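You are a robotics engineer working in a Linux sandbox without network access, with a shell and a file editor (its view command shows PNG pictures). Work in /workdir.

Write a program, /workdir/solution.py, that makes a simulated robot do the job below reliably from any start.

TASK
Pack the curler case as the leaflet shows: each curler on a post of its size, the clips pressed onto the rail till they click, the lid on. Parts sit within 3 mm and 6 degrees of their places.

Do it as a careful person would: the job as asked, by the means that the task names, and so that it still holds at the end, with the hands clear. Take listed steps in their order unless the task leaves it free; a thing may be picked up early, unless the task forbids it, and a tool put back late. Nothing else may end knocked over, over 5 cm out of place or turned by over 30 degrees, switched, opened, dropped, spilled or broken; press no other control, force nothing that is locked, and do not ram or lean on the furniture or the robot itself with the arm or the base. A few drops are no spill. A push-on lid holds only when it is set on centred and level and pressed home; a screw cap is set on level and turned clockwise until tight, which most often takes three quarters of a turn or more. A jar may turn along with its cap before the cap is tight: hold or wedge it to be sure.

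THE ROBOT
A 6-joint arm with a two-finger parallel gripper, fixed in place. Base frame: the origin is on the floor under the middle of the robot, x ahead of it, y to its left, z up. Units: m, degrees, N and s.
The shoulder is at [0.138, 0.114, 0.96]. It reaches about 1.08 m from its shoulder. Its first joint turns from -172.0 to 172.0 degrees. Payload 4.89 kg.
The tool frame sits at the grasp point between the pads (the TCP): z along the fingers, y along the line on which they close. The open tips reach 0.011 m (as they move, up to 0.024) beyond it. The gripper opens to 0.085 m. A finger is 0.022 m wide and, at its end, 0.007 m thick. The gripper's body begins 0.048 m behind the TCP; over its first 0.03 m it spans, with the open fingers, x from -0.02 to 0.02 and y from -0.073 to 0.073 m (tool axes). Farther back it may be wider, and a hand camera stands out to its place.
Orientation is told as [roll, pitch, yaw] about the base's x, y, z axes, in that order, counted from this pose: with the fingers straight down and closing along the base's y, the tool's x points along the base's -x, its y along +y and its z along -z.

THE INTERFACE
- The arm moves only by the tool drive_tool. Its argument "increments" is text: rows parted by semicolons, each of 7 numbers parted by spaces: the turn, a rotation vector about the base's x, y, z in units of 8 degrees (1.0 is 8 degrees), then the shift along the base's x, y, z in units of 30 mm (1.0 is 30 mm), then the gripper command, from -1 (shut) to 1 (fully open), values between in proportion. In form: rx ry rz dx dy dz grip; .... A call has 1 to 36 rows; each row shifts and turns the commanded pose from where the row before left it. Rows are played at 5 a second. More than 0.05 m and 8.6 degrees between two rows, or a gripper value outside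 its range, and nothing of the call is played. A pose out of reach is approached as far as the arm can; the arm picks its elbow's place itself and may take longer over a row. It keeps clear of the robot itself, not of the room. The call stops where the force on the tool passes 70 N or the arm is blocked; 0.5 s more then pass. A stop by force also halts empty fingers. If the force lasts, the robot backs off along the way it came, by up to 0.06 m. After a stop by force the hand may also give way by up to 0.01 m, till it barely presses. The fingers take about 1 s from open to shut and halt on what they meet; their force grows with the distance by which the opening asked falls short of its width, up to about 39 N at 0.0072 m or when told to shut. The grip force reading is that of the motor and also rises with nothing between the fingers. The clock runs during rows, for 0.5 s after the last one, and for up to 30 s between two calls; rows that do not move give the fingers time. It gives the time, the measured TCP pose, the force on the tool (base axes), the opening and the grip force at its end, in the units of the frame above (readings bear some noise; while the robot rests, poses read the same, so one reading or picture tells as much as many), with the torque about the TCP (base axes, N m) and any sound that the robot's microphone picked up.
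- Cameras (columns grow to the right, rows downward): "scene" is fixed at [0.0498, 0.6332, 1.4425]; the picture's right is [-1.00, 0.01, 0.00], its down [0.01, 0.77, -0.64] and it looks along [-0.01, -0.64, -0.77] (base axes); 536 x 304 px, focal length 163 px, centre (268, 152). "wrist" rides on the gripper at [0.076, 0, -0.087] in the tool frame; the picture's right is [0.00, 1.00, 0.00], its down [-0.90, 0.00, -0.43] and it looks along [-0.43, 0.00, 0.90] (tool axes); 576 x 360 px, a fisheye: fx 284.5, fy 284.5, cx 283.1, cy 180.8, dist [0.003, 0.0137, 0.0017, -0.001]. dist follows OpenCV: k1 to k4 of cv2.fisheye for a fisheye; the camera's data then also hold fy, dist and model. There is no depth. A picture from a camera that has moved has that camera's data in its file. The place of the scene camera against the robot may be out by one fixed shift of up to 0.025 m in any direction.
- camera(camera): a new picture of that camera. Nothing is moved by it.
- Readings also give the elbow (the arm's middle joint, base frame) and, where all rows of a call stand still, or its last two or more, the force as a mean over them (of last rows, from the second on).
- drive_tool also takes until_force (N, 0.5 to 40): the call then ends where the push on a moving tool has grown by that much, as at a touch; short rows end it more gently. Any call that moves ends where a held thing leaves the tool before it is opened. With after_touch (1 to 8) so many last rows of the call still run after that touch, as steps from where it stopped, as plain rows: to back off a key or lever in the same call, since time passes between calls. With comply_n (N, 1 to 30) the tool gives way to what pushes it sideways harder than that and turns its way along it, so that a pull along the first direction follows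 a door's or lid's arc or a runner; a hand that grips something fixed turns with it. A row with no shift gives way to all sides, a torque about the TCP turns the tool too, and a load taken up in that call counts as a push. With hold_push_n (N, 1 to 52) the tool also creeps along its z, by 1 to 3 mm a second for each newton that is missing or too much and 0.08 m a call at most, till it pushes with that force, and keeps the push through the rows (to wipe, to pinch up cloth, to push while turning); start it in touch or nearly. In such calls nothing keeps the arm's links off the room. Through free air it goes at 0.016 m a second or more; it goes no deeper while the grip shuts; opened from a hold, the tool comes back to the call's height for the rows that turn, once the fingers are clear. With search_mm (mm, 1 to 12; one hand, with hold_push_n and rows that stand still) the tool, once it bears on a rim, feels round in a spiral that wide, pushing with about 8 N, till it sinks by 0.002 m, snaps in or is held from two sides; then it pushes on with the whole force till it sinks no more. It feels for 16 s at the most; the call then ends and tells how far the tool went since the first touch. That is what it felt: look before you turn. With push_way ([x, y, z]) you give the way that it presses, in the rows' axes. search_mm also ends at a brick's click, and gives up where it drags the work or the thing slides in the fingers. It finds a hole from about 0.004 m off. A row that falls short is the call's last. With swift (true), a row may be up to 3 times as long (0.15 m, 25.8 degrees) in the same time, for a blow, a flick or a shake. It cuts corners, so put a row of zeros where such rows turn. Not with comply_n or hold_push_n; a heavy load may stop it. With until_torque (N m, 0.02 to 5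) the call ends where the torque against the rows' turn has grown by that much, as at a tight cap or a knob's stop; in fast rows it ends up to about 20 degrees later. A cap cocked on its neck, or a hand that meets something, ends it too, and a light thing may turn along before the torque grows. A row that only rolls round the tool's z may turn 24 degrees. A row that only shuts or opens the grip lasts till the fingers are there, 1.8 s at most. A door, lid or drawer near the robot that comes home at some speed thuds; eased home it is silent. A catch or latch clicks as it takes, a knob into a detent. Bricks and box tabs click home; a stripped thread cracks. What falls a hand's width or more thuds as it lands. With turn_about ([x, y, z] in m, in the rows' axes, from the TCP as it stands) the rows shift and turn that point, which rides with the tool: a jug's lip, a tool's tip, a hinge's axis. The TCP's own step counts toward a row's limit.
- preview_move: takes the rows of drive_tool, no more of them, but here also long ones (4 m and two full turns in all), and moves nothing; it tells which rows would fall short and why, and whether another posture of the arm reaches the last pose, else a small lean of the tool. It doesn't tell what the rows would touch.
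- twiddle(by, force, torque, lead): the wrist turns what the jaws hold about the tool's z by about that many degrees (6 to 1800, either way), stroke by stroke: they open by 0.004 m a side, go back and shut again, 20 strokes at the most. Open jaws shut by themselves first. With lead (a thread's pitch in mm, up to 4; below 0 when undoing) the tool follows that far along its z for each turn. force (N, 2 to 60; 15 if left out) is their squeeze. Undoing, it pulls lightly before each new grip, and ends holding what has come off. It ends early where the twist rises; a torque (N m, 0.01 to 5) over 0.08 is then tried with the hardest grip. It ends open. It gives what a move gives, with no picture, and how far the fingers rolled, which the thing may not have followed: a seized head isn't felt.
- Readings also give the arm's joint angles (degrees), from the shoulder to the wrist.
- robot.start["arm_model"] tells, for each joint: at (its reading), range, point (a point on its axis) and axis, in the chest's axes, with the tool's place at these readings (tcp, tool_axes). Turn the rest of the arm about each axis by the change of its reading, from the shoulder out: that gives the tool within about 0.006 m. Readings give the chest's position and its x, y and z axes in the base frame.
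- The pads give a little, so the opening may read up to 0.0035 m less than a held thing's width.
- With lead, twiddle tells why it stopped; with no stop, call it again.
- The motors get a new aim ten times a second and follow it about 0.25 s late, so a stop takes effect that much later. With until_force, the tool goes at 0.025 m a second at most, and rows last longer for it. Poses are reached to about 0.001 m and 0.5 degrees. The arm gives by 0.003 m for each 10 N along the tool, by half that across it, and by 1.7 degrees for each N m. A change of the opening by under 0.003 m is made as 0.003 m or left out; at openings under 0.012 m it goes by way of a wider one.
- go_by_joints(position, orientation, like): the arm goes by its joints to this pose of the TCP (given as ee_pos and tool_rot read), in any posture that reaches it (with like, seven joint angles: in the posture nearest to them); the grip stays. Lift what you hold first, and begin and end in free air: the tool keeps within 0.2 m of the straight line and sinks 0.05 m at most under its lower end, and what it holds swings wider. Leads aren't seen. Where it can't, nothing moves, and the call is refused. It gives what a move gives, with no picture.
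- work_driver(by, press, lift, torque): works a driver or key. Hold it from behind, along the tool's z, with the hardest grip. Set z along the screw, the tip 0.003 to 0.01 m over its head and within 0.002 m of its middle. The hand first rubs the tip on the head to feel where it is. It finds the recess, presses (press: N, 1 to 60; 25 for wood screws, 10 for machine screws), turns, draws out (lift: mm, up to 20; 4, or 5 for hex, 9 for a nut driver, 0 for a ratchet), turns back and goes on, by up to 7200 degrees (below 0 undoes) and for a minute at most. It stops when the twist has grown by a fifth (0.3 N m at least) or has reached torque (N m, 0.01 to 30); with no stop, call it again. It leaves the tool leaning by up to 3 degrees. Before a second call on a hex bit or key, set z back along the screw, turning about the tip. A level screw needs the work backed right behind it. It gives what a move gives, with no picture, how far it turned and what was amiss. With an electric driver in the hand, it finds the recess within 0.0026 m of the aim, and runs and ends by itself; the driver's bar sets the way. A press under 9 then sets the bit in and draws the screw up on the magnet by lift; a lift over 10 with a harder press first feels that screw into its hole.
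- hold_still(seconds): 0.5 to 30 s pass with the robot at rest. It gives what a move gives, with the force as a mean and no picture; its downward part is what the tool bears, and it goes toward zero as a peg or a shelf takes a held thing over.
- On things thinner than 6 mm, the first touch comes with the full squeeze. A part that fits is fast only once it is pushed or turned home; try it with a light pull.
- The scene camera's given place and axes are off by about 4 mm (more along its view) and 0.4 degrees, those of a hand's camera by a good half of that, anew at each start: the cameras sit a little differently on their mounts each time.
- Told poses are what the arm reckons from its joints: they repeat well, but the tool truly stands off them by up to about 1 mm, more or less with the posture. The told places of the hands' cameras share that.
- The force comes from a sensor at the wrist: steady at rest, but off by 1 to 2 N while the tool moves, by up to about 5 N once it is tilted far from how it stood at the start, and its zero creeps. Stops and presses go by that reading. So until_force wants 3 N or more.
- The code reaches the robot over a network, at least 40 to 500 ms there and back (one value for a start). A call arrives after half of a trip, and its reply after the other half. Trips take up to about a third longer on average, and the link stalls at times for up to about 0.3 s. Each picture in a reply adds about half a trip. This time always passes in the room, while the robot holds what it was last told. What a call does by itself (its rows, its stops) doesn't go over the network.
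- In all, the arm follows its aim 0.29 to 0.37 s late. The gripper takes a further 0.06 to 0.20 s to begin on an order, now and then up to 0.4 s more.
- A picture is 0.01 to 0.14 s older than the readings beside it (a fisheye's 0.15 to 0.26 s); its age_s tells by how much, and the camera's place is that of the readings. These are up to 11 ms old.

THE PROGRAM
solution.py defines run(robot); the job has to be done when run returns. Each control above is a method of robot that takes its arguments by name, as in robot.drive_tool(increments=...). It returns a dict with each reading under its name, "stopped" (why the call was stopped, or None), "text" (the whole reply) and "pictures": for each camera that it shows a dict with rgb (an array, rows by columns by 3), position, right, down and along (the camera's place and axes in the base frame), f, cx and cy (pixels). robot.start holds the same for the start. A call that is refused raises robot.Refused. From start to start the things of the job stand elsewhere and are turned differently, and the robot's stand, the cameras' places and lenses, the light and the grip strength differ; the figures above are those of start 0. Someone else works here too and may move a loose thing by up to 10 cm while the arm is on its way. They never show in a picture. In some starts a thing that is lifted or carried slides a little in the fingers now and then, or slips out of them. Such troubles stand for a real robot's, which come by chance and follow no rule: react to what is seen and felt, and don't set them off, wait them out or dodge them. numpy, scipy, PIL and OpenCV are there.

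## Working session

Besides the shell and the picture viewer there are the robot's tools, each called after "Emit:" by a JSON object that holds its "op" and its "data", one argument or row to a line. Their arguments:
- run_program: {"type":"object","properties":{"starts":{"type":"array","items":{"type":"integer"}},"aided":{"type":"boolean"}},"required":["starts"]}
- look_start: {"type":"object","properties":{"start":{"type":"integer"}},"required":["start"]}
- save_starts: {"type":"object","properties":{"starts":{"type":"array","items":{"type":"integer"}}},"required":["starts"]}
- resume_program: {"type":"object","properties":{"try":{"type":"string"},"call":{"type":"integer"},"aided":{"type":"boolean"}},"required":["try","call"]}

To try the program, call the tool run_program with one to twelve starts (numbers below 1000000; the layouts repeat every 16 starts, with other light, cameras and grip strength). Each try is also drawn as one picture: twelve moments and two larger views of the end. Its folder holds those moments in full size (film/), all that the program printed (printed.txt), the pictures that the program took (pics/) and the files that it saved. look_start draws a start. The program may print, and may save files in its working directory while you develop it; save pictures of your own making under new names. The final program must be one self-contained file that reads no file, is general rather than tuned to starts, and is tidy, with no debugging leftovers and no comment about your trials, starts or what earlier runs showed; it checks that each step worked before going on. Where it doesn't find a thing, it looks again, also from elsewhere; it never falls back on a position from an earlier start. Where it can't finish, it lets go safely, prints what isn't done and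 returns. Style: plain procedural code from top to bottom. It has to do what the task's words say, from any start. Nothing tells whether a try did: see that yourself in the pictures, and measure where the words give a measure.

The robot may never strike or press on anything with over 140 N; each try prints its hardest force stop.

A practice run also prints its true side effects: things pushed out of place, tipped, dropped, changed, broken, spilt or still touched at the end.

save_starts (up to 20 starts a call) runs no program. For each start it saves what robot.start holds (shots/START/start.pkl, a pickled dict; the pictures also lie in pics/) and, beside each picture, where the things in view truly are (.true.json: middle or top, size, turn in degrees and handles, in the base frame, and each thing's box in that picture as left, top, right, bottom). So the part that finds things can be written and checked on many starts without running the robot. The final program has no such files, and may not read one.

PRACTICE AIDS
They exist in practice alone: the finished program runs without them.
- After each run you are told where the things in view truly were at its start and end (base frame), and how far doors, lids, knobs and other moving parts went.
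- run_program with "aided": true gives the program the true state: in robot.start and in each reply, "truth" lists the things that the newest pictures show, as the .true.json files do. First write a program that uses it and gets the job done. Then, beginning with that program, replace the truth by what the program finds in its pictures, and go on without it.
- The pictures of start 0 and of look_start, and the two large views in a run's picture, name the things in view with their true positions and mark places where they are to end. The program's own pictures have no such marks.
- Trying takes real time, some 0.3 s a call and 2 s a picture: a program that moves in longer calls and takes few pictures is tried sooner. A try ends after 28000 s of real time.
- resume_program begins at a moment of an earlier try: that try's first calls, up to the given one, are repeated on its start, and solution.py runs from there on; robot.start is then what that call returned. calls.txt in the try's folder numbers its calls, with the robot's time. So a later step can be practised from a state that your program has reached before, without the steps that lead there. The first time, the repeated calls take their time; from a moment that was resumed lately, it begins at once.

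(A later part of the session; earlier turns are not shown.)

```bash
cd /workdir && cat src/60_handle.py src/70_pack.py; cat dbg.py; cat build.sh
```

```text
# ---------------------------------------------------------------- taking and putting down

def upright(part):
    return part.rot[2, 2] > 0.9


def grasps(part, purpose):
    """Groups of grasps that share a width; the purpose is "pack", "tip" or "move"."""
    half = HALF_SIZE[part.kind]
    foot = placed(part.pos, part.rot, np.concatenate(shape(part.kind)))[:, 2].min()
    standing = abs(part.rot[2, 2]) > 0.9
    if part.kind in SIZES:
        ways = [(ALL_YAWS if standing else bearing(part.rot[:, 2]) + np.array([0, 180]), 2 * half[0], 0)]
    elif part.kind == "lid" and purpose == "move":
        ways = [(bearing(part.rot[:, 0]) + skew + np.array([0, 180]), 2 * half[1], abs(skew) / 8)
                for skew in range(-40, 41, 10)]
    else:
        ways = [(bearing(part.rot[:, axis]) + np.array([-90, 90]), 2 * half[axis], 60 * half[axis]) for axis in (1, 0)
                if abs(part.rot[2, axis]) < 0.5]
    leans = np.array([-45, -38, -30, 45, 52, 60]) if purpose == "tip" else np.arange(-60, 61, 10)
    if purpose == "pack" and part.kind != "lid":
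        ways, leans = ways[:1], np.array([0] if part.kind == "clip" else [0, -15, -30])
    groups = []
    for yaws, width, extra in ways:
        yaw, lean = pairs(yaws, leans)
        if purpose == "tip" and not standing:
            from_top = lean * (heading(yaw) @ part.rot[:, 2]) > 0
            yaw, lean = yaw[from_top], lean[from_top]
        rot = hand(yaw, lean)
        tips = part.pos + 0.008 * rot[..., 2]
        tips[:, 2] = np.maximum(foot + 0.0025 + 0.011 * np.abs(np.sin(np.radians(lean))), part.pos[2] - 0.012)
        room = 0.016
        if part.kind == "lid" and purpose == "move":
            tips -= 0.022 * part.rot[:, 0] * np.sign(rot[..., 2] @ part.rot[:, 0])[:, None]
            room = 0.05
        elif standing and part.kind != "lid":
            tips[:, 2] = part.pos[2] + (0.001 if purpose == "pack" else -0.004)
        groups.append(Record(pos=tips - tip_reach(width) * rot[..., 2], rot=rot, lean=lean, width=width,
                             opening=min(width + room, FULL_OPENING), extra=extra))
    return groups


def best_grasp(job, part, purpose, keep=None):
    """The least awkward grasp, or the one nearest to the rotation to keep; None if there is none."""
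    best = None
    for group in grasps(part, purpose):
        lowest = 0.008 + LID_HEIGHT * (part.kind == "lid")
        cost = pose_cost(job, group.pos, group.rot, group.opening, but=part, lowest=lowest) + group.extra
        if keep is not None:
            cost = cost + angle_between(group.rot, keep)
        index = cost.argmin()
        if cost[index] < (best.cost if best else np.inf):
            best = Record(pos=group.pos[index], rot=group.rot[index], lean=group.lean[index], cost=cost[index],
                          width=group.width, opening=group.opening)
    return best


def holding(job):
    return abs(job.reply["finger_gap"] - job.held.width + 0.001) < 0.004


def let_go(job, room=0.008):
    set_fingers(job, job.reply["finger_gap"] + room)
    job.held = None


def take(job, part, purpose):
    """Look at a part again from just above it and grasp it; False if it changed or is not held."""
    grasp = best_grasp(job, part, purpose)
    state = part.rot[2].copy()
    lift = 0.045 if part.kind == "lid" else 0.06
    if not grasp or not travel(job, grasp.pos + lift * UP, grasp.rot, max(grasp.opening, 0.06)):
        return False
    view = look(job)
    note_parts(job, view)
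    dbg("take", part.kind, purpose, "lean", grasp.lean, "cost %.2f" % grasp.cost, part.seen_from is view.pos, part.pos * 1000, part.rot[:, 2])  #DBG
    if part.seen_from is not view.pos:
        forget(job, part)
        return False
    grasp = best_grasp(job, part, purpose, keep=grasp.rot)
    if not grasp or angle_between(grasp.rot, job.aim[1]) > 16 or length(np.abs(part.rot[2]) - np.abs(state)) > 0.5:
        return False
    job.opening = grasp.opening
    drive(job, [(at_height(grasp.pos, job.aim[0][2]), grasp.rot)] * 3)
    if feel_down(job, grasp.pos) and job.aim[0][2] > grasp.pos[2] + 0.004:
        dbg("touched on the way down", job.aim[0] - grasp.pos)  #DBG
        return False
    set_fingers(job, 0)
    pos, rot = tool_pose(job)
    job.held = Record(kind=part.kind, pos=(part.pos - pos) @ rot * (1, 0, 1), rot=grasp.rot.T @ part.rot,
                      width=grasp.width, lean=grasp.lean)
    dbg("grasped", job.reply["finger_gap"], job.reply["finger_force"], (pos - grasp.pos) * 1000)  #DBG
    if not holding(job):
        let_go(job, 0.016)
        return False
    forget(job, part)
    return True


def free_spots(job, margin):
    """Places on the table, among those where things have stood, with this much room round them."""
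    spots = level_grid(job.case.pos, job.table + 0.01, 0.7, 0.035).reshape(-1, 3)
    spots = spots[(beyond(job.ground, spots) < 0) & (apart(spots, job.arm.shoulder) < 0.88)]
    return spots[clearance(obstacles(job), spots[:, None]) > margin] * (1, 1, 0)


def set_down(job, lean):
    """Put the held part on the table with the tool at this lean, where its next grasp is easy."""
    held, rot = job.held, hand(0, lean)
    model = Record(kind=held.kind, rot=rot @ held.rot)
    model.pos = UP * (job.table - (np.concatenate(shape(held.kind)) @ model.rot[2]).min())
    spots, yaws = pairs(free_spots(job, 0.05), ALL_YAWS[::2])
    spins = turn("z", yaws)
    pos = spots + spins @ (model.pos - rot @ held.pos)
    cost = pose_cost(job, pos, spins @ rot, held.width + 0.012, least=0.006)
    cost += 4 * apart(spots, job.aim[0]) + 4 * np.maximum(beyond(job.ground, spots) + 0.04, 0)
    chosen = np.argsort(cost)[:400]
    group = grasps(model, "pack" if upright(model) else "tip")[0]
    step = max(len(group.pos) // 5, 1)
    cost = cost[chosen] + np.min([pose_cost(job, spots[chosen] + spins[chosen] @ place, spins[chosen] @ way,
                                            group.opening, least=0.006)
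                                  for place, way in zip(group.pos[::step], group.rot[::step])], axis=0)
    if cost.min() == np.inf:
        raise RuntimeError("there is no room to put a part down")
    best = chosen[cost.argmin()]
    dbg("set down", spots[best], yaws[best], lean, "cost %.2f" % cost.min())  #DBG
    if travel(job, pos[best] + 0.008 * UP, spins[best] @ rot) and holding(job):
        look(job)  #DBG
        feel_down(job, pos[best] - 0.002 * UP, 3)
        dbg("down at", (job.aim[0] - pos[best]) * 1000, job.reply["ft_force"])  #DBG
    let_go(job, 0.012)
    job.parts.append(Record(kind=held.kind, pos=spots[best] + model.pos, rot=spins[best] @ model.rot, sure=True,
                            distance=np.inf, failures=0, seen_from=job.aim[0]))


def inward(job):
    """The level direction across the case that points to the robot's side."""
    return job.case.rot[:, 1] * np.sign((job.arm.shoulder - job.case.pos) @ job.case.rot[:, 1])


def draw_nearer(job, lid):
    """Slide the held lid over the table towards the robot."""
    shift = 0.055 * inward(job) + 0.025 * heading(bearing(job.arm.shoulder - lid.pos))
    drive(job, [(job.aim[0] + shift + 0.001 * UP, job.aim[1])], step=0.005, until_force=12)
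    let_go(job, 0.03)
    lid.pos, lid.distance = lid.pos + shift, np.inf
    job.parts.append(lid)


def next_step(job, part):
    """What to do with a part next, and how awkward that is."""
    for purpose, extra in (("pack", 0), ("move", 6)) if upright(part) else (("tip", 3), ("move", 6)):
        grasp = best_grasp(job, part, purpose)
        if grasp and (grasp.cost < 5 or purpose != "tip"):
            return purpose, grasp.cost + extra + 3 * part.failures
    return None, np.inf


def fetch(job, kind):
    """One step towards holding a part of this kind upright; True once the hand holds it so."""
    if not sure_parts(job, kind):
        search(job, [kind])
    steps = [(*next_step(job, part), part) for part in sure_parts(job, kind)]
    purpose, _, part = min(steps, key=lambda step: step[1], default=(None, None, None))
    if not purpose:
        raise RuntimeError(f"no {NAMES[kind]} was found within reach")
    if not take(job, part, purpose):
        part.failures += 1
        view = look_at(job, part.pos, 0.3)
        if view:
            note_parts(job, view)
        return False
    if purpose == "move" and kind == "lid":
        draw_nearer(job, part)
    elif purpose != "pack":
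        set_down(job, job.held.lean - (90 * np.sign(job.held.lean) if purpose == "tip" else 0))
    return purpose == "pack"


# ---------------------------------------------------------------- packing

def check_case(job):
    """Measure the case anew and note the loose parts round it."""
    view = locate_case(job, job.case)
    if not view:
        raise RuntimeError("the case is no longer in sight")
    note_parts(job, view)
    return view


def case_unmoved(job, view):
    """Whether a picture shows the deck's edges where they were last measured."""
    _, _, offsets = deck_edge_offsets(view, job.case, 0.004)
    dbg("edges", len(offsets), np.sum(np.abs(offsets) < 0.0015), np.median(offsets) * 1000 if len(offsets) else 0)  #DBG
    return np.sum(np.abs(offsets) < 0.002) > max(10, 0.6 * len(offsets))


def packing_pose(job, place):
    """The least awkward tool pose that brings the held part to a place in the case, or None."""
    held = job.held
    yaws = ALL_YAWS if held.kind in SIZES else np.array([0, 180])
    rots = job.case.rot @ turn("z", yaws + bearing(held.rot[1]) - 90) @ held.rot.T
    pos = in_case(job.case, *place) - rots @ held.pos
    cost = pose_cost(job, pos, rots, held.width + 0.005, least=-0.003)
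    return (pos[cost.argmin()], rots[cost.argmin()]) if cost.min() < np.inf else None


def bring_over(job, place, height):
    """Carry the held part to this height over its place; gives the tool's pose for the place, or None."""
    for _ in range(3):
        pose = packing_pose(job, place)
        if not pose or not travel(job, pose[0] + height * UP, pose[1]) or not holding(job):
            return None
        if case_unmoved(job, look(job)):
            drive(job, [(pose[0] + height * UP, pose[1])] * 2)
            return pose
        check_case(job)
    return None


def note_seated(job, kind, place):
    job.seated.append(Record(kind=kind, place=place, pos=in_case(job.case, *place), rot=job.case.rot))


def give_up_part(job):
    """Put down what the hand holds, or note that it is gone."""
    if holding(job):
        set_down(job, job.held.lean)
    else:
        dbg("LOST", job.held.kind, job.reply["finger_gap"], job.aim[0])  #DBG
        job.held = None
        check_case(job)


def slide_home(job, pos):
    """Lower the held part to its place; where it catches on the way, push a little harder."""
    for force in (5, 8, 12):
        met = feel_down(job, pos - 0.003 * UP, force)
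        dbg("down", job.held.kind, met, (job.reply["ee_pos"] - pos) * 1000, job.reply["ft_force"], job.reply["finger_gap"])  #DBG
        if not met or job.aim[0][2] < pos[2] + 0.004:
            break


def seat_curler(job, place):
    """Lower the held curler over its post until it stands on the deck."""
    kind = job.held.kind
    pose = bring_over(job, place, SAFE_HEIGHT - DECK_Z)
    if pose:
        slide_home(job, pose[0])
    if not pose or not holding(job) or job.reply["ee_pos"][2] > pose[0][2] + 0.015:
        give_up_part(job)
        return
    let_go(job, 0.007)
    note_seated(job, kind, place)


def press_home(job, most):
    """Press down in small steps until a click is heard or the force has grown by so much."""
    rest = job.reply["ft_force"][2]
    for _ in range(12):
        if job.heard or job.reply["ft_force"][2] - rest > most:
            break
        drive(job, [(job.aim[0] - 0.004 * UP, job.aim[1])] * 2)
        dbg("press", job.reply["ee_pos"], job.reply["ft_force"], job.reply["finger_gap"], job.heard)  #DBG
    return bool(job.heard)


def ease_off(job):
    """Take the load off what was pressed."""
    drive(job, [(at_height(job.aim[0], job.reply["ee_pos"][2]), job.aim[1])])


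def seat_clip(job, place):
    """Set the held clip on the rail and press it till it clicks."""
    pose = bring_over(job, place, RAIL_Z - DECK_Z + 0.012)
    if pose:
        job.heard = []
        slide_home(job, pose[0])
    if not pose or not holding(job) or job.reply["ee_pos"][2] > pose[0][2] + 0.007:
        give_up_part(job)
        return
    clicked = press_home(job, 45)
    ease_off(job)
    let_go(job, 0.007)
    dbg("clicked", clicked)  #DBG
    note_seated(job, "clip", place)


def seat_lid(job, place):
    """Carry the lid round by the robot's side, lower it over the case and press it home."""
    pos, rot = job.aim
    front = inward(job)
    way = front + 0.5 * heading(bearing(job.arm.shoulder - pos))
    before = max((job.case.pos - pos) @ front + 0.04, 0.02) / (way @ front)
    pose = packing_pose(job, place)
    height = SAFE_HEIGHT + 0.005 - LEDGE_Z
    if pose:
        travel(job, pos + before * way + 0.01 * UP, rot)
        look(job)  #DBG
        travel(job, pose[0] + 0.05 * front + height * UP, pose[1])
    pose = pose and bring_over(job, place, height)
    if not pose:
        raise RuntimeError("the lid could not be brought over the case")
    job.heard = []
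    slide_home(job, pose[0])
    look(job)  #DBG
    press_home(job, 45)
    ease_off(job)
    let_go(job, 0.016)
    note_seated(job, "lid", place)


def free_places(job, kind):
    """The places in the case that still lack a part of this kind."""
    if kind in SIZES:
        places = [(x, POST_Y[kind], DECK_Z + CURLER_HEIGHT / 2) for x in POST_X]
    elif kind == "clip":
        places = [(x, RAIL_Y, DECK_Z + HALF_SIZE["clip"][2]) for x in SLOT_X]
    else:
        places = [(0, 0, LEDGE_Z + LID_HEIGHT + HALF_SIZE["lid"][2])]
    return [place for place in places if place not in [part.place for part in job.seated]]


def pack(job, kind):
    """Fill all places of one kind, the farthest from the part first."""
    seat = seat_curler if kind in SIZES else seat_clip if kind == "clip" else seat_lid
    for _ in range(10 + 6 * NEEDED[kind]):
        places = free_places(job, kind)
        if not places:
            return
        if fetch(job, kind):
            seat(job, max(places, key=lambda place: apart(in_case(job.case, *place), job.aim[0])))
            if kind != "lid":
                check_case(job)
    raise RuntimeError(f"a {NAMES[kind]} could not be put in its place")


def withdraw(job):
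    """Let go of anything still held and lift the hand clear."""
    if job.held:
        feel_down(job, at_height(job.aim[0], job.table), 4)
        let_go(job, 0.012)
    pos, rot = job.aim
    drive(job, [(at_height(pos, max(pos[2], job.table + 0.28)), rot)], step=0.03)


def run(robot):
    job = Record(robot=robot, reply=robot.start, arm=measure_arm(robot.start), opening=FULL_OPENING, held=None,
                 mount=np.zeros(6), table=USUAL_TABLE, case=None, parts=[], seated=[], ground=[], heard=[])
    job.aim = tool_pose(job)
    dbg_start(job)  #DBG
    try:
        survey(job)
        for kind in NEEDED:
            pack(job, kind)
        print("The case is packed and its lid is on.")
    except (RuntimeError, robot.Refused) as trouble:
        missing = [f"{len(free_places(job, kind))} x {NAMES[kind]}" for kind in NEEDED if free_places(job, kind)]
        print(f"Not finished: {trouble}. Not in place: {', '.join(missing)}.")
    withdraw(job)
    dbg_end(job)  #DBG


import pickle, time
np.set_printoptions(linewidth=200, precision=3, suppress=True)
D = Record(job=None, pics=[], calls=0, t0=time.process_time())
def dbg(*a): print('[%5.1f p%d]' % (D.job.reply['time_s'], len(D.pics)), *a)
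def dbg_start(job): D.job = job; D.pics = []
def dbg_call(job, n, limits):
    D.calls += 1
    s = job.reply['stopped']
    if s and 'as much as was asked' not in s: dbg('STOP', s, job.reply['ee_pos'], job.reply['ft_force'])
    h = [l for l in job.reply['text'].splitlines() if l.startswith('heard')]
    if h: dbg('HEARD', h)
def dbg_arrive(job, pos, rot, went):
    e = (job.aim[0] - pos) * 1000; a = angle_between(job.aim[1], rot)
    if not went or length(e) > 1.5 or a > 1: dbg('ARRIVE', went, e, '%.1f' % a, pos, job.reply['joint angles'], job.reply['text'][:150].replace('\n', ' | '))
def dbg_picture(job, p):
    q = {k: v for k, v in p.items() if k != 'rgb'}
    D.pics.append(dict(pic=q, png=cv2.imencode('.png', p['rgb'])[1], reply={k: job.reply[k] for k in ('ee_pos', 'tool_rot', 'finger_gap', 'time_s')},
        mount=job.mount.copy(), table=job.table, case=job.case and dict(vars(job.case)), held=job.held and dict(vars(job.held)),
        seated=[dict(vars(s)) for s in job.seated], parts=[dict(vars(s)) for s in job.parts], ground=list(job.ground)))
def dbg_parts(job):
    dbg('parts', {k: (len(sure_parts(job, k)), sum(p.kind == k for p in job.parts)) for k in NEEDED})
def dbg_end(job):
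    look(job)
    pickle.dump(D.pics, open('pics.pkl', 'wb')); dbg('END calls', D.calls, 'cpu %.0f' % (time.process_time() - D.t0))
import builtins
_log = open('log.txt', 'w')
def dbg(*a):
    builtins.print('[%5.1f p%d]' % (D.job.reply['time_s'], len(D.pics)), *a, file=_log, flush=True)
#!/bin/bash
cd /workdir
if [ "$1" = final ]; then cat src/*.py | grep -v '#DBG' > solution.py; else cat src/*.py dbg.py $1 > solution.py; fi
python3 -m py_compile solution.py && wc -l solution.py
```

```bash
cd /workdir && cat rp.py; ls runs; cat runs/011_start0/log.txt | cut -c1-220
```

```text
import pickle,json,os,time,glob,sys
exec(open('/workdir/solution.py').read())
dbg=lambda *a: None
def load(run):
    f=glob.glob(f'/workdir/runs/{run}*/pics.pkl')[0]; return pickle.load(open(f,'rb'))
ARM=measure_arm(pickle.load(open('/workdir/shots/3/start.pkl','rb')))
def state(P,n):
    """job and view of picture n (1-based, as in the log)"""
    e=P[n-1]; p=dict(e['pic']); p['rgb']=cv2.imdecode(e['png'],1)
    job=Record(reply=dict(e['reply'],**{'joint angles':[0]*7}),arm=ARM,mount=e['mount'] if np.any(e['mount']) else P[-1]['mount'],table=P[-1]['table'],case=e['case'] and Record(**e['case']),held=e['held'] and Record(**e['held']),
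        seated=[Record(**s) for s in e['seated']],parts=[Record(**s) for s in e.get('parts',[])],ground=e.get('ground',[]),heard=[],opening=.085,robot=Record(camera=lambda camera:{'pictures':{'wrist':p}}))
    job.aim=tool_pose(job)
    global dbg_picture
    dbg_picture=lambda *a: None
    v=look(job); v.rgb=p['rgb']; return job,v
def draw(o,v,part,col=(0,255,0),sc=1):
    for ol in outlines(v,shape(part.kind),part.pos,part.rot): cv2.polylines(o,[np.round(((ol+.5)*sc-.5)*16).astype(np.int32)],True,col,1,cv2.LINE_AA,4)
def held_part(job):
    pos,rot=tool_pose(job); return Record(kind=job.held.kind,pos=pos+rot@job.held.pos,rot=rot@job.held.rot)
def sheet(ims,cols,out='/workdir/v/a.png'):
    h=max(i.shape[0] for i in ims); w=max(i.shape[1] for i in ims); ims=[np.pad(i,((0,h-i.shape[0]),(0,w-i.shape[1]),(0,0))) for i in ims]
    while len(ims)%cols: ims.append(ims[0]*0)
    cv2.imwrite(out,np.vstack([np.hstack(ims[i:i+cols]) for i in range(0,len(ims),cols)])[:,:,::-1])
def label(o,t): cv2.putText(o,str(t),(4,16),0,.55,(255,255,0),1,cv2.LINE_AA); return o
if __name__=='__main__':
    P=load(sys.argv[1]); ims=[]
    for n in map(int,sys.argv[3:]):
        job,v=state(P,n); o=v.rgb.copy()
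        if job.held: draw(o,v,held_part(job))
        for q in job.parts: draw(o,v,q,(0,0,255) if q.sure else (255,0,0))
        ims.append(label(o,n))
    sheet(ims,int(sys.argv[2]))
002_start1
003_start3
004_start3
005_start3
006_start3
007_start3
009_start3
010_start3
011_start0
011_start11
011_start3
011_start5
[  8.6 p2] aim [0.69  0.246 0.81 ] 0.7360000000000001 6.783240760538633
[ 28.1 p7] calibrated 55 11 [ 0.662  0.7    2.238 -1.107  1.881  5.426] 0.7392021232799864 0.07306402934668199
[ 28.1 p7] guess [0.554 0.252 0.739] -48.000000000000036 45.941715
[ 33.2 p8] case (array([553.015, 256.015, 739.202]), np.float64(-46.19952213417443))
[ 33.2 p8] parts {'large': (4, 4), 'medium': (4, 4), 'small': (4, 4), 'clip': (3, 3), 'lid': (0, 1)}
[ 40.7 p9] parts {'large': (4, 4), 'medium': (4, 5), 'small': (4, 4), 'clip': (3, 6), 'lid': (0, 1)}
[ 46.9 p10] parts {'large': (4, 4), 'medium': (4, 4), 'small': (4, 4), 'clip': (3, 6), 'lid': (0, 1)}
[ 52.5 p10] ARRIVE True [ 87.406 -38.937   7.56 ] 9.0 [0.129 0.332 1.008] [28.8, -33.0, 0.0, 134.2, 107.5, 78.8, -51.8] time_s: 52.5 | ee_pos: [0.2165, 0.2927, 1.0151] | tool_rot: [2.0, -12.7, 81.0] | ft_force: [0.3, 0.5
[ 52.5 p10] parts {'large': (4, 4), 'medium': (4, 4), 'small': (4, 4), 'clip': (3, 6), 'lid': (0, 1)}
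[ 55.9 p11] parts {'large': (4, 4), 'medium': (4, 4), 'small': (4, 4), 'clip': (5, 6), 'lid': (0, 1)}
[ 59.8 p12] parts {'large': (4, 4), 'medium': (4, 4), 'small': (4, 4), 'clip': (6, 6), 'lid': (0, 1)}
[ 65.4 p13] parts {'large': (4, 4), 'medium': (4, 4), 'small': (4, 4), 'clip': (6, 6), 'lid': (0, 1)}
[ 72.0 p14] parts {'large': (4, 4), 'medium': (4, 4), 'small': (4, 4), 'clip': (6, 6), 'lid': (0, 1)}
[ 79.5 p15] parts {'large': (4, 4), 'medium': (4, 4), 'small': (4, 4), 'clip': (6, 6), 'lid': (0, 1)}
[ 88.0 p15] ARRIVE True [-0.49   1.163  0.938] 0.3 [0.165 0.588 1.031] [67.0, 14.1, 0.0, 90.4, 104.6, 89.9, -37.8] time_s: 88.0 | ee_pos: [0.1642, 0.5896, 1.0324] | tool_rot: [0.0, -0.2, 104.8] | ft_force: [0.1, 0.0, -0.
[ 88.0 p16] parts {'large': (4, 4), 'medium': (4, 4), 'small': (4, 4), 'clip': (6, 6), 'lid': (0, 1)}
[ 97.3 p17] parts {'large': (4, 4), 'medium': (4, 4), 'small': (4, 4), 'clip': (6, 6), 'lid': (0, 1)}
[103.4 p18] take large pack lean 0 cost 0.38 True [ 673.179 -111.152  769.202] [0. 0. 1.]
[111.3 p18] grasped 0.0404 38.1 [-0.179  0.652 -0.448]
[119.2 p18] ARRIVE True [ 0.102  0.54  -1.599] 0.3 [0.534 0.371 0.907] [25.3, 21.4, 0.0, 100.6, 122.0, 90.2, 11.7] time_s: 119.2 | ee_pos: [0.5338, 0.3714, 0.9056] | tool_rot: [-0.2, 0.0, 13.6] | ft_force: [-0.1, -0.1, -
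[119.2 p19] edges 129 119 -0.47421415283407886
[124.9 p19] down large False [ 0.402  0.14  -0.299] [0.0, 0.7, 3.1] 0.0404
[131.1 p19] ARRIVE True [-0.063  0.411  1.798] 0.3 [0.565 0.267 0.964] [14.3, 13.6, 0.0, 101.2, 114.7, 89.8, -29.5] time_s: 131.1 | ee_pos: [0.5645, 0.2675, 0.966] | tool_rot: [0.3, 0.0, 43.8] | ft_force: [-0.1, 0.3, 0.1
[131.1 p20] case (array([552.842, 255.925, 739.202]), np.float64(-46.20638154779191))
[137.4 p21] take large pack lean -15 cost 1.08 True [736.359 342.372 769.202] [0. 0. 1.]
[144.8 p21] grasped 0.0 31.7 [-0.116 -0.428 -0.383]
[156.9 p23] take large pack lean -15 cost 1.11 True [624.8   415.356 769.202] [0. 0. 1.]
[164.3 p23] grasped 0.0404 38.6 [0.47  0.382 0.317]
[169.2 p24] edges 32 32 -0.04678109260772192
[175.0 p24] down large False [0.411 0.036 0.09 ] [-0.1, 0.1, 3.2] 0.0404
[181.4 p25] case (array([552.987, 255.685, 739.202]), np.float64(-46.17710545090618))
[188.6 p26] take large pack lean -15 cost 1.24 True [920.553 168.809 769.202] [0. 0. 1.]
[195.6 p26] grasped 0.0404 38.9 [-0.215 -0.24  -0.383]
[202.0 p27] edges 30 29 -0.05365224171295464
[208.0 p27] down large True [ 0.579 -0.089  0.4  ] [0.3, 0.1, 0.9] 0.0404
[214.2 p28] case (array([552.848, 255.96 , 739.202]), np.float64(-46.19387063563567))
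[221.2 p29] take large pack lean 0 cost 0.99 True [780.253 255.83  769.202] [0. 0. 1.]
[228.7 p29] grasped 0.04 37.6 [ 0.147 -0.03  -0.248]
[234.1 p30] edges 48 29 -1.3980138408088736
[240.2 p30] down large True [-0.113 -0.399  0.2  ] [0.4, 0.2, 1.0] 0.04
[246.9 p31] case (array([552.878, 256.276, 739.202]), np.float64(-46.15947839443252))
[253.4 p32] take medium pack lean 0 cost 0.35 True [533.256  26.731 769.202] [0. 0. 1.]
[260.6 p32] grasped 0.0332 39.6 [-0.256  0.069 -0.71 ]
[265.9 p33] edges 49 47 -0.08438721887512471
[272.1 p33] down medium True [ 0.08   0.066 -0.099] [0.1, 0.1, 0.9] 0.0332
[278.0 p34] case (array([552.839, 256.108, 739.202]), np.float64(-46.07382483135064))
[284.6 p35] take medium pack lean 0 cost 0.39 True [819.467 223.912 769.202] [0. 0. 1.]
[291.8 p35] grasped 0.0332 39.2 [-0.067  0.088 -0.71 ]
[297.8 p36] edges 82 78 -0.44320300205822477
[303.8 p36] down medium True [0.928 0.159 0.2  ] [-0.5, -0.2, 1.1] 0.0332
[310.2 p37] case (array([553.101, 256.18 , 739.202]), np.float64(-46.14644109674225))
[316.9 p38] take medium pack lean 0 cost 0.42 True [803.916 132.675 769.202] [0. 0. 1.]
[324.0 p38] grasped 0.0332 39.2 [-0.316 -0.375 -0.11 ]
[329.8 p39] edges 85 82 -0.4764399306433829
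[335.2 p39] down medium True [ 0.69  -0.145 13.6  ] [0.2, -0.4, 1.8] 0.0332
[336.5 p39] down medium True [ 0.39  -0.245 13.6  ] [0.1, -0.5, 1.5] 0.0332
[337.9 p39] down medium True [ 0.29  -0.245 13.6  ] [0.1, 0.2, 1.3] 0.0332
[343.4 p40] case (array([552.622, 256.229, 739.202]), np.float64(-46.072559859466686))
[350.4 p41] take medium pack lean 0 cost 0.67 True [728.825 171.16  769.202] [0. 0. 1.]
[357.7 p41] grasped 0.0328 38.8 [-0.125  0.04   0.69 ]
[363.1 p42] edges 45 43 0.6699471824183141
[369.1 p42] down medium True [-0.538  0.318 -0.1  ] [0.2, 0.0, 1.0] 0.0328
[375.1 p43] case (array([552.672, 256.204, 739.202]), np.float64(-46.10773537135791))
[382.2 p44] take small pack lean 0 cost 0.25 True [783.569  24.27  769.202] [0. 0. 1.]
[389.5 p44] grasped 0.0264 38.9 [ 0.331 -0.17  -0.318]
[396.3 p45] edges 96 85 -0.2524533319664522
[402.2 p45] down small True [ 0.182 -0.215  0.1  ] [0.1, -0.1, 0.7] 0.0264
[408.1 p46] case (array([552.8  , 255.944, 739.202]), np.float64(-46.110791461145524))
[414.7 p47] take small pack lean 0 cost 0.27 True [601.48    5.648 769.202] [0. 0. 1.]
[422.0 p47] grasped 0.026 38.9 [-0.08   0.652 -0.618]
[427.9 p48] edges 82 77 -0.5833239802655007
[434.7 p48] down small True [ 0.123 -0.396  0.299] [0.2, -0.4, 1.0] 0.026
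[440.9 p49] case (array([552.777, 256.042, 739.202]), np.float64(-46.069153789621836))
[447.2 p50] take small pack lean 0 cost 0.43 True [678.613  99.922 769.202] [0. 0. 1.]
[454.5 p50] grasped 0.026 38.6 [ 0.287 -0.422  0.982]
[460.1 p51] edges 93 89 -0.2784800192015197
[465.9 p51] down small False [ 0.517 -0.295 -2.401] [0.3, -0.2, -0.2] 0.026
[472.1 p52] case (array([552.746, 256.32 , 739.202]), np.float64(-46.11349559229393))
[479.9 p53] take small pack lean -15 cost 1.12 True [893.749 -46.521 769.202] [0. 0. 1.]
[486.9 p53] grasped 0.0264 39.0 [-0.182  0.361 -0.203]
[492.4 p54] edges 41 40 -0.23241778644013383
[498.4 p54] down small True [0.275 0.618 0.109] [1.0, -0.2, 0.7] 0.0264
[504.4 p55] case (array([552.417, 256.187, 739.202]), np.float64(-46.10403853784161))
[512.3 p56] take clip move lean 0 cost 1.01 True [309.468 301.292 747.702] [-0.328 -0.945  0.   ]
[524.8 p58] take clip move lean 0 cost 1.33 True [207.68  385.994 747.702] [-0.878 -0.479  0.   ]
[533.3 p58] grasped 0.026 38.8 [-0.08   0.206 -0.256]
[533.3 p58] set down [0.202 0.396 0.   ] 0 0 cost 1.74
[539.5 p59] down at [-0.784 -0.287  0.1  ] [0.6, -0.1, 0.4]
[544.1 p60] take clip tip lean -30 cost 1.65 True [201.285 396.096 747.702] [-1.     0.015  0.   ]
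[551.6 p60] grasped 0.026 38.7 [0.392 0.588 0.353]
[551.6 p60] set down [0.202 0.396 0.   ] 180 60 cost 2.85
[563.3 p61] down at [-0.22   0.213  0.901] [1.7, -0.2, 0.1]
[570.0 p62] take clip pack lean 0 cost 1.02 True [201.427 396.229 757.702] [0. 0. 1.]
[577.4 p62] grasped 0.0156 38.7 [ 0.073 -0.029  0.498]
[586.1 p63] edges 41 38 -0.48246311850358864
[590.1 p63] down clip True [-0.326  0.334  1.2  ] [1.1, -0.4, 0.8] 0.0156
[591.4 p63] press [0.5655, 0.1304, 0.8265] [-0.7, -0.2, 10.2] 0.0156 []
[592.6 p63] HEARD ['heard: snap']
[592.6 p63] press [0.5658, 0.1305, 0.8256] [-4.1, -0.5, 18.2] 0.0156 ['heard: snap']
[595.3 p63] clicked True
[601.3 p64] case (array([552.758, 256.094, 739.202]), np.float64(-46.243022174239606))
[608.6 p65] take clip move lean 0 cost 1.40 True [402.492 201.555 747.702] [0.505 0.863 0.   ]
[616.0 p65] grasped 0.026 39.1 [-0.392  0.045  1.144]
[616.0 p65] set down [ 0.623 -0.024  0.   ] 30 0 cost 2.71
[624.4 p66] down at [ 0.451  0.869 -0.1  ] [0.5, -0.7, 0.9]
[629.6 p67] take clip tip lean 45 cost 1.91 True [623.266 -22.829 747.702] [0.863 0.506 0.   ]
[636.9 p67] grasped 0.026 38.4 [ 0.603 -0.178 -0.118]
[636.9 p67] set down [ 0.658 -0.024  0.   ] 0 -45 cost 2.01
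[646.3 p68] down at [0.339 0.306 0.584] [1.5, -0.3, -0.2]
[652.7 p69] take clip pack lean 0 cost 1.00 True [657.957 -23.49  757.702] [0. 0. 1.]
[660.0 p69] grasped 0.0156 39.1 [-0.257 -0.51  -0.202]
[667.8 p70] edges 36 35 0.09069685564724206
[671.9 p70] down clip True [-0.185 -0.238  1.699] [0.1, -0.2, 2.3] 0.0156
[673.1 p70] press [0.4277, 0.2739, 0.8264] [-0.9, -0.4, 11.0] 0.0156 []
[674.4 p70] press [0.4283, 0.2744, 0.826] [-3.3, -1.6, 21.5] 0.0156 []
[675.7 p70] HEARD ['heard: snap']
[675.7 p70] press [0.4276, 0.2743, 0.8252] [-6.0, 0.3, 29.5] 0.0156 ['heard: snap']
[678.6 p70] clicked True
[684.6 p71] case (array([552.628, 255.53 , 739.202]), np.float64(-46.081950204256735))
[693.5 p72] take clip tip lean -30 cost 1.95 True [127.091 509.092 747.702] [-0.633 -0.774  0.   ]
[701.1 p72] grasped 0.026 38.8 [ 0.46  -0.019  0.553]
[701.1 p72] set down [0.203 0.396 0.   ] 180 60 cost 2.97
[711.7 p73] down at [ 0.281 -0.03   1.234] [1.3, 0.2, 0.0]
[718.3 p74] take clip pack lean 0 cost 1.02 True [202.501 395.31  757.702] [0. 0. 1.]
[725.8 p74] grasped 0.0156 39.0 [ 0.599 -0.31  -0.202]
[733.3 p75] edges 96 84 -0.18405669180976972
[737.4 p75] down clip True [0.048 0.888 1.396] [0.7, -0.1, 1.4] 0.0156
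[738.6 p75] press [0.5385, 0.1586, 0.826] [-0.2, 0.9, 10.7] 0.0156 []
[739.9 p75] press [0.5387, 0.1586, 0.8259] [-0.6, 0.1, 20.5] 0.0156 []
[741.1 p75] HEARD ['heard: snap']
[741.1 p75] press [0.5389, 0.1586, 0.8246] [-2.8, -0.8, 28.7] 0.0156 ['heard: snap']
[743.6 p75] clicked True
[749.6 p76] case (array([552.782, 255.886, 739.202]), np.float64(-46.1002028302162))
[758.6 p77] take clip tip lean -30 cost 3.06 True [169.33  624.642 747.702] [-0.875 -0.484  0.   ]
[765.9 p77] grasped 0.026 39.3 [ 0.052 -0.084 -0.147]
[765.9 p77] set down [0.203 0.396 0.   ] 180 60 cost 3.51
[780.8 p78] down at [0.001 0.114 0.79 ] [1.9, -0.1, 0.0]
[788.8 p79] take clip pack lean 0 cost 1.02 True [202.385 395.785 757.702] [0. 0. 1.]
[796.1 p79] grasped 0.0156 38.6 [-0.185 -0.285 -0.102]
[803.9 p80] edges 84 69 0.1001626408832308
[808.0 p80] down clip True [0.264 0.81  1.401] [1.1, 0.2, 1.9] 0.0156
[809.2 p80] press [0.5111, 0.1878, 0.8261] [-0.3, -0.3, 10.9] 0.0156 []
[810.5 p80] press [0.5114, 0.1877, 0.8259] [-3.0, -1.0, 21.3] 0.0156 []
[811.8 p80] HEARD ['heard: snap']
[811.8 p80] press [0.5112, 0.1874, 0.825] [-6.1, -0.8, 29.5] 0.0156 ['heard: snap']
[814.3 p80] clicked True
[820.3 p81] case (array([552.379, 255.88 , 739.202]), np.float64(-46.13139762441193))
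[827.9 p82] take clip move lean 0 cost 1.25 True [309.214 301.43  747.702] [-0.328 -0.945  0.   ]
[835.3 p82] grasped 0.026 38.9 [-0.214 -0.13  -0.156]
[835.3 p82] set down [0.307 0.326 0.   ] 120 0 cost 1.88
[842.3 p83] down at [ 0.371  0.206 -0.2  ] [0.3, -0.8, 1.9]
[846.8 p84] take clip tip lean -30 cost 1.74 True [307.092 326.624 747.702] [ 0.499 -0.867  0.   ]
[854.0 p84] grasped 0.026 39.1 [ 0.13  -0.709 -0.047]
[854.0 p84] set down [0.307 0.326 0.   ] 180 60 cost 1.99
[863.8 p85] down at [ 0.334  0.12  -0.323] [2.3, 0.0, 0.5]
[871.7 p86] take clip pack lean 0 cost 1.07 True [307.106 326.084 757.702] [0. 0. 1.]
[879.1 p86] grasped 0.0156 39.0 [-0.106  0.416  0.598]
[886.3 p87] edges 44 36 -0.04425187756166917
[890.4 p87] HEARD ['heard: snap']
[890.4 p87] down clip True [ 0.064 -0.009  0.202] [1.6, 0.3, -1.3] 0.0156
[893.1 p87] clicked True
[899.1 p88] case (array([552.162, 255.743, 739.202]), np.float64(-46.144924771373184))
[908.4 p89] take clip move lean -10 cost 1.92 True [ 80.858 597.859 747.702] [-0.394  0.919  0.   ]
[915.6 p89] grasped 0.026 39.0 [-0.148  0.488 -0.202]
[915.6 p89] set down [0.237 0.361 0.   ] 150 -10 cost 3.43
[925.3 p90] down at [-0.21  -0.461  0.512] [0.4, -0.1, 2.5]
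[930.7 p91] take clip tip lean 45 cost 2.11 True [236.726 361.127 747.702] [-0.859  0.512  0.   ]
[938.0 p91] grasped 0.026 38.7 [-0.137  0.495 -0.118]
[938.0 p91] set down [0.272 0.361 0.   ] 0 -45 cost 2.53
[948.7 p92] down at [ 0.416 -0.443  1.216] [1.8, -0.3, 0.4]
[955.1 p93] take clip pack lean 0 cost 1.10 True [272.21  360.98  757.702] [0. 0. 1.]
[962.5 p93] grasped 0.0156 39.0 [-0.31   0.52   0.698]
[969.6 p94] edges 91 81 -0.20874875775508786
[973.7 p94] down clip True [-0.148  0.818  1.3  ] [0.9, -0.2, 1.2] 0.0156
[974.9 p94] press [0.454, 0.2459, 0.8268] [1.5, -0.4, 9.8] 0.0156 []
[976.2 p94] press [0.4543, 0.2462, 0.8266] [0.2, -0.5, 19.4] 0.0156 []
[977.4 p94] HEARD ['heard: snap']
[977.4 p94] press [0.4544, 0.2458, 0.825] [-3.3, 0.8, 26.6] 0.0156 ['heard: snap']
[980.0 p94] clicked True
[985.9 p95] case (array([552.131, 255.675, 739.202]), np.float64(-46.13795368849903))
[991.0 p96] parts {'large': (0, 0), 'medium': (0, 0), 'small': (0, 0), 'clip': (0, 0), 'lid': (1, 1)}
[996.7 p97] take lid pack lean 0 cost 0.96 True [344.957 522.414 828.202] [0. 0. 1.]
[1003.4 p97] grasped 0.018 38.7 [ 0.643 -0.014  0.036]
[1017.2 p99] edges 1 0 3.1108687349924398
[1022.1 p100] case None
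[1025.4 p101] case None
[1029.2 p102] case None
[1032.5 p103] case None
[1040.6 p104] END calls 487 cpu 31
```

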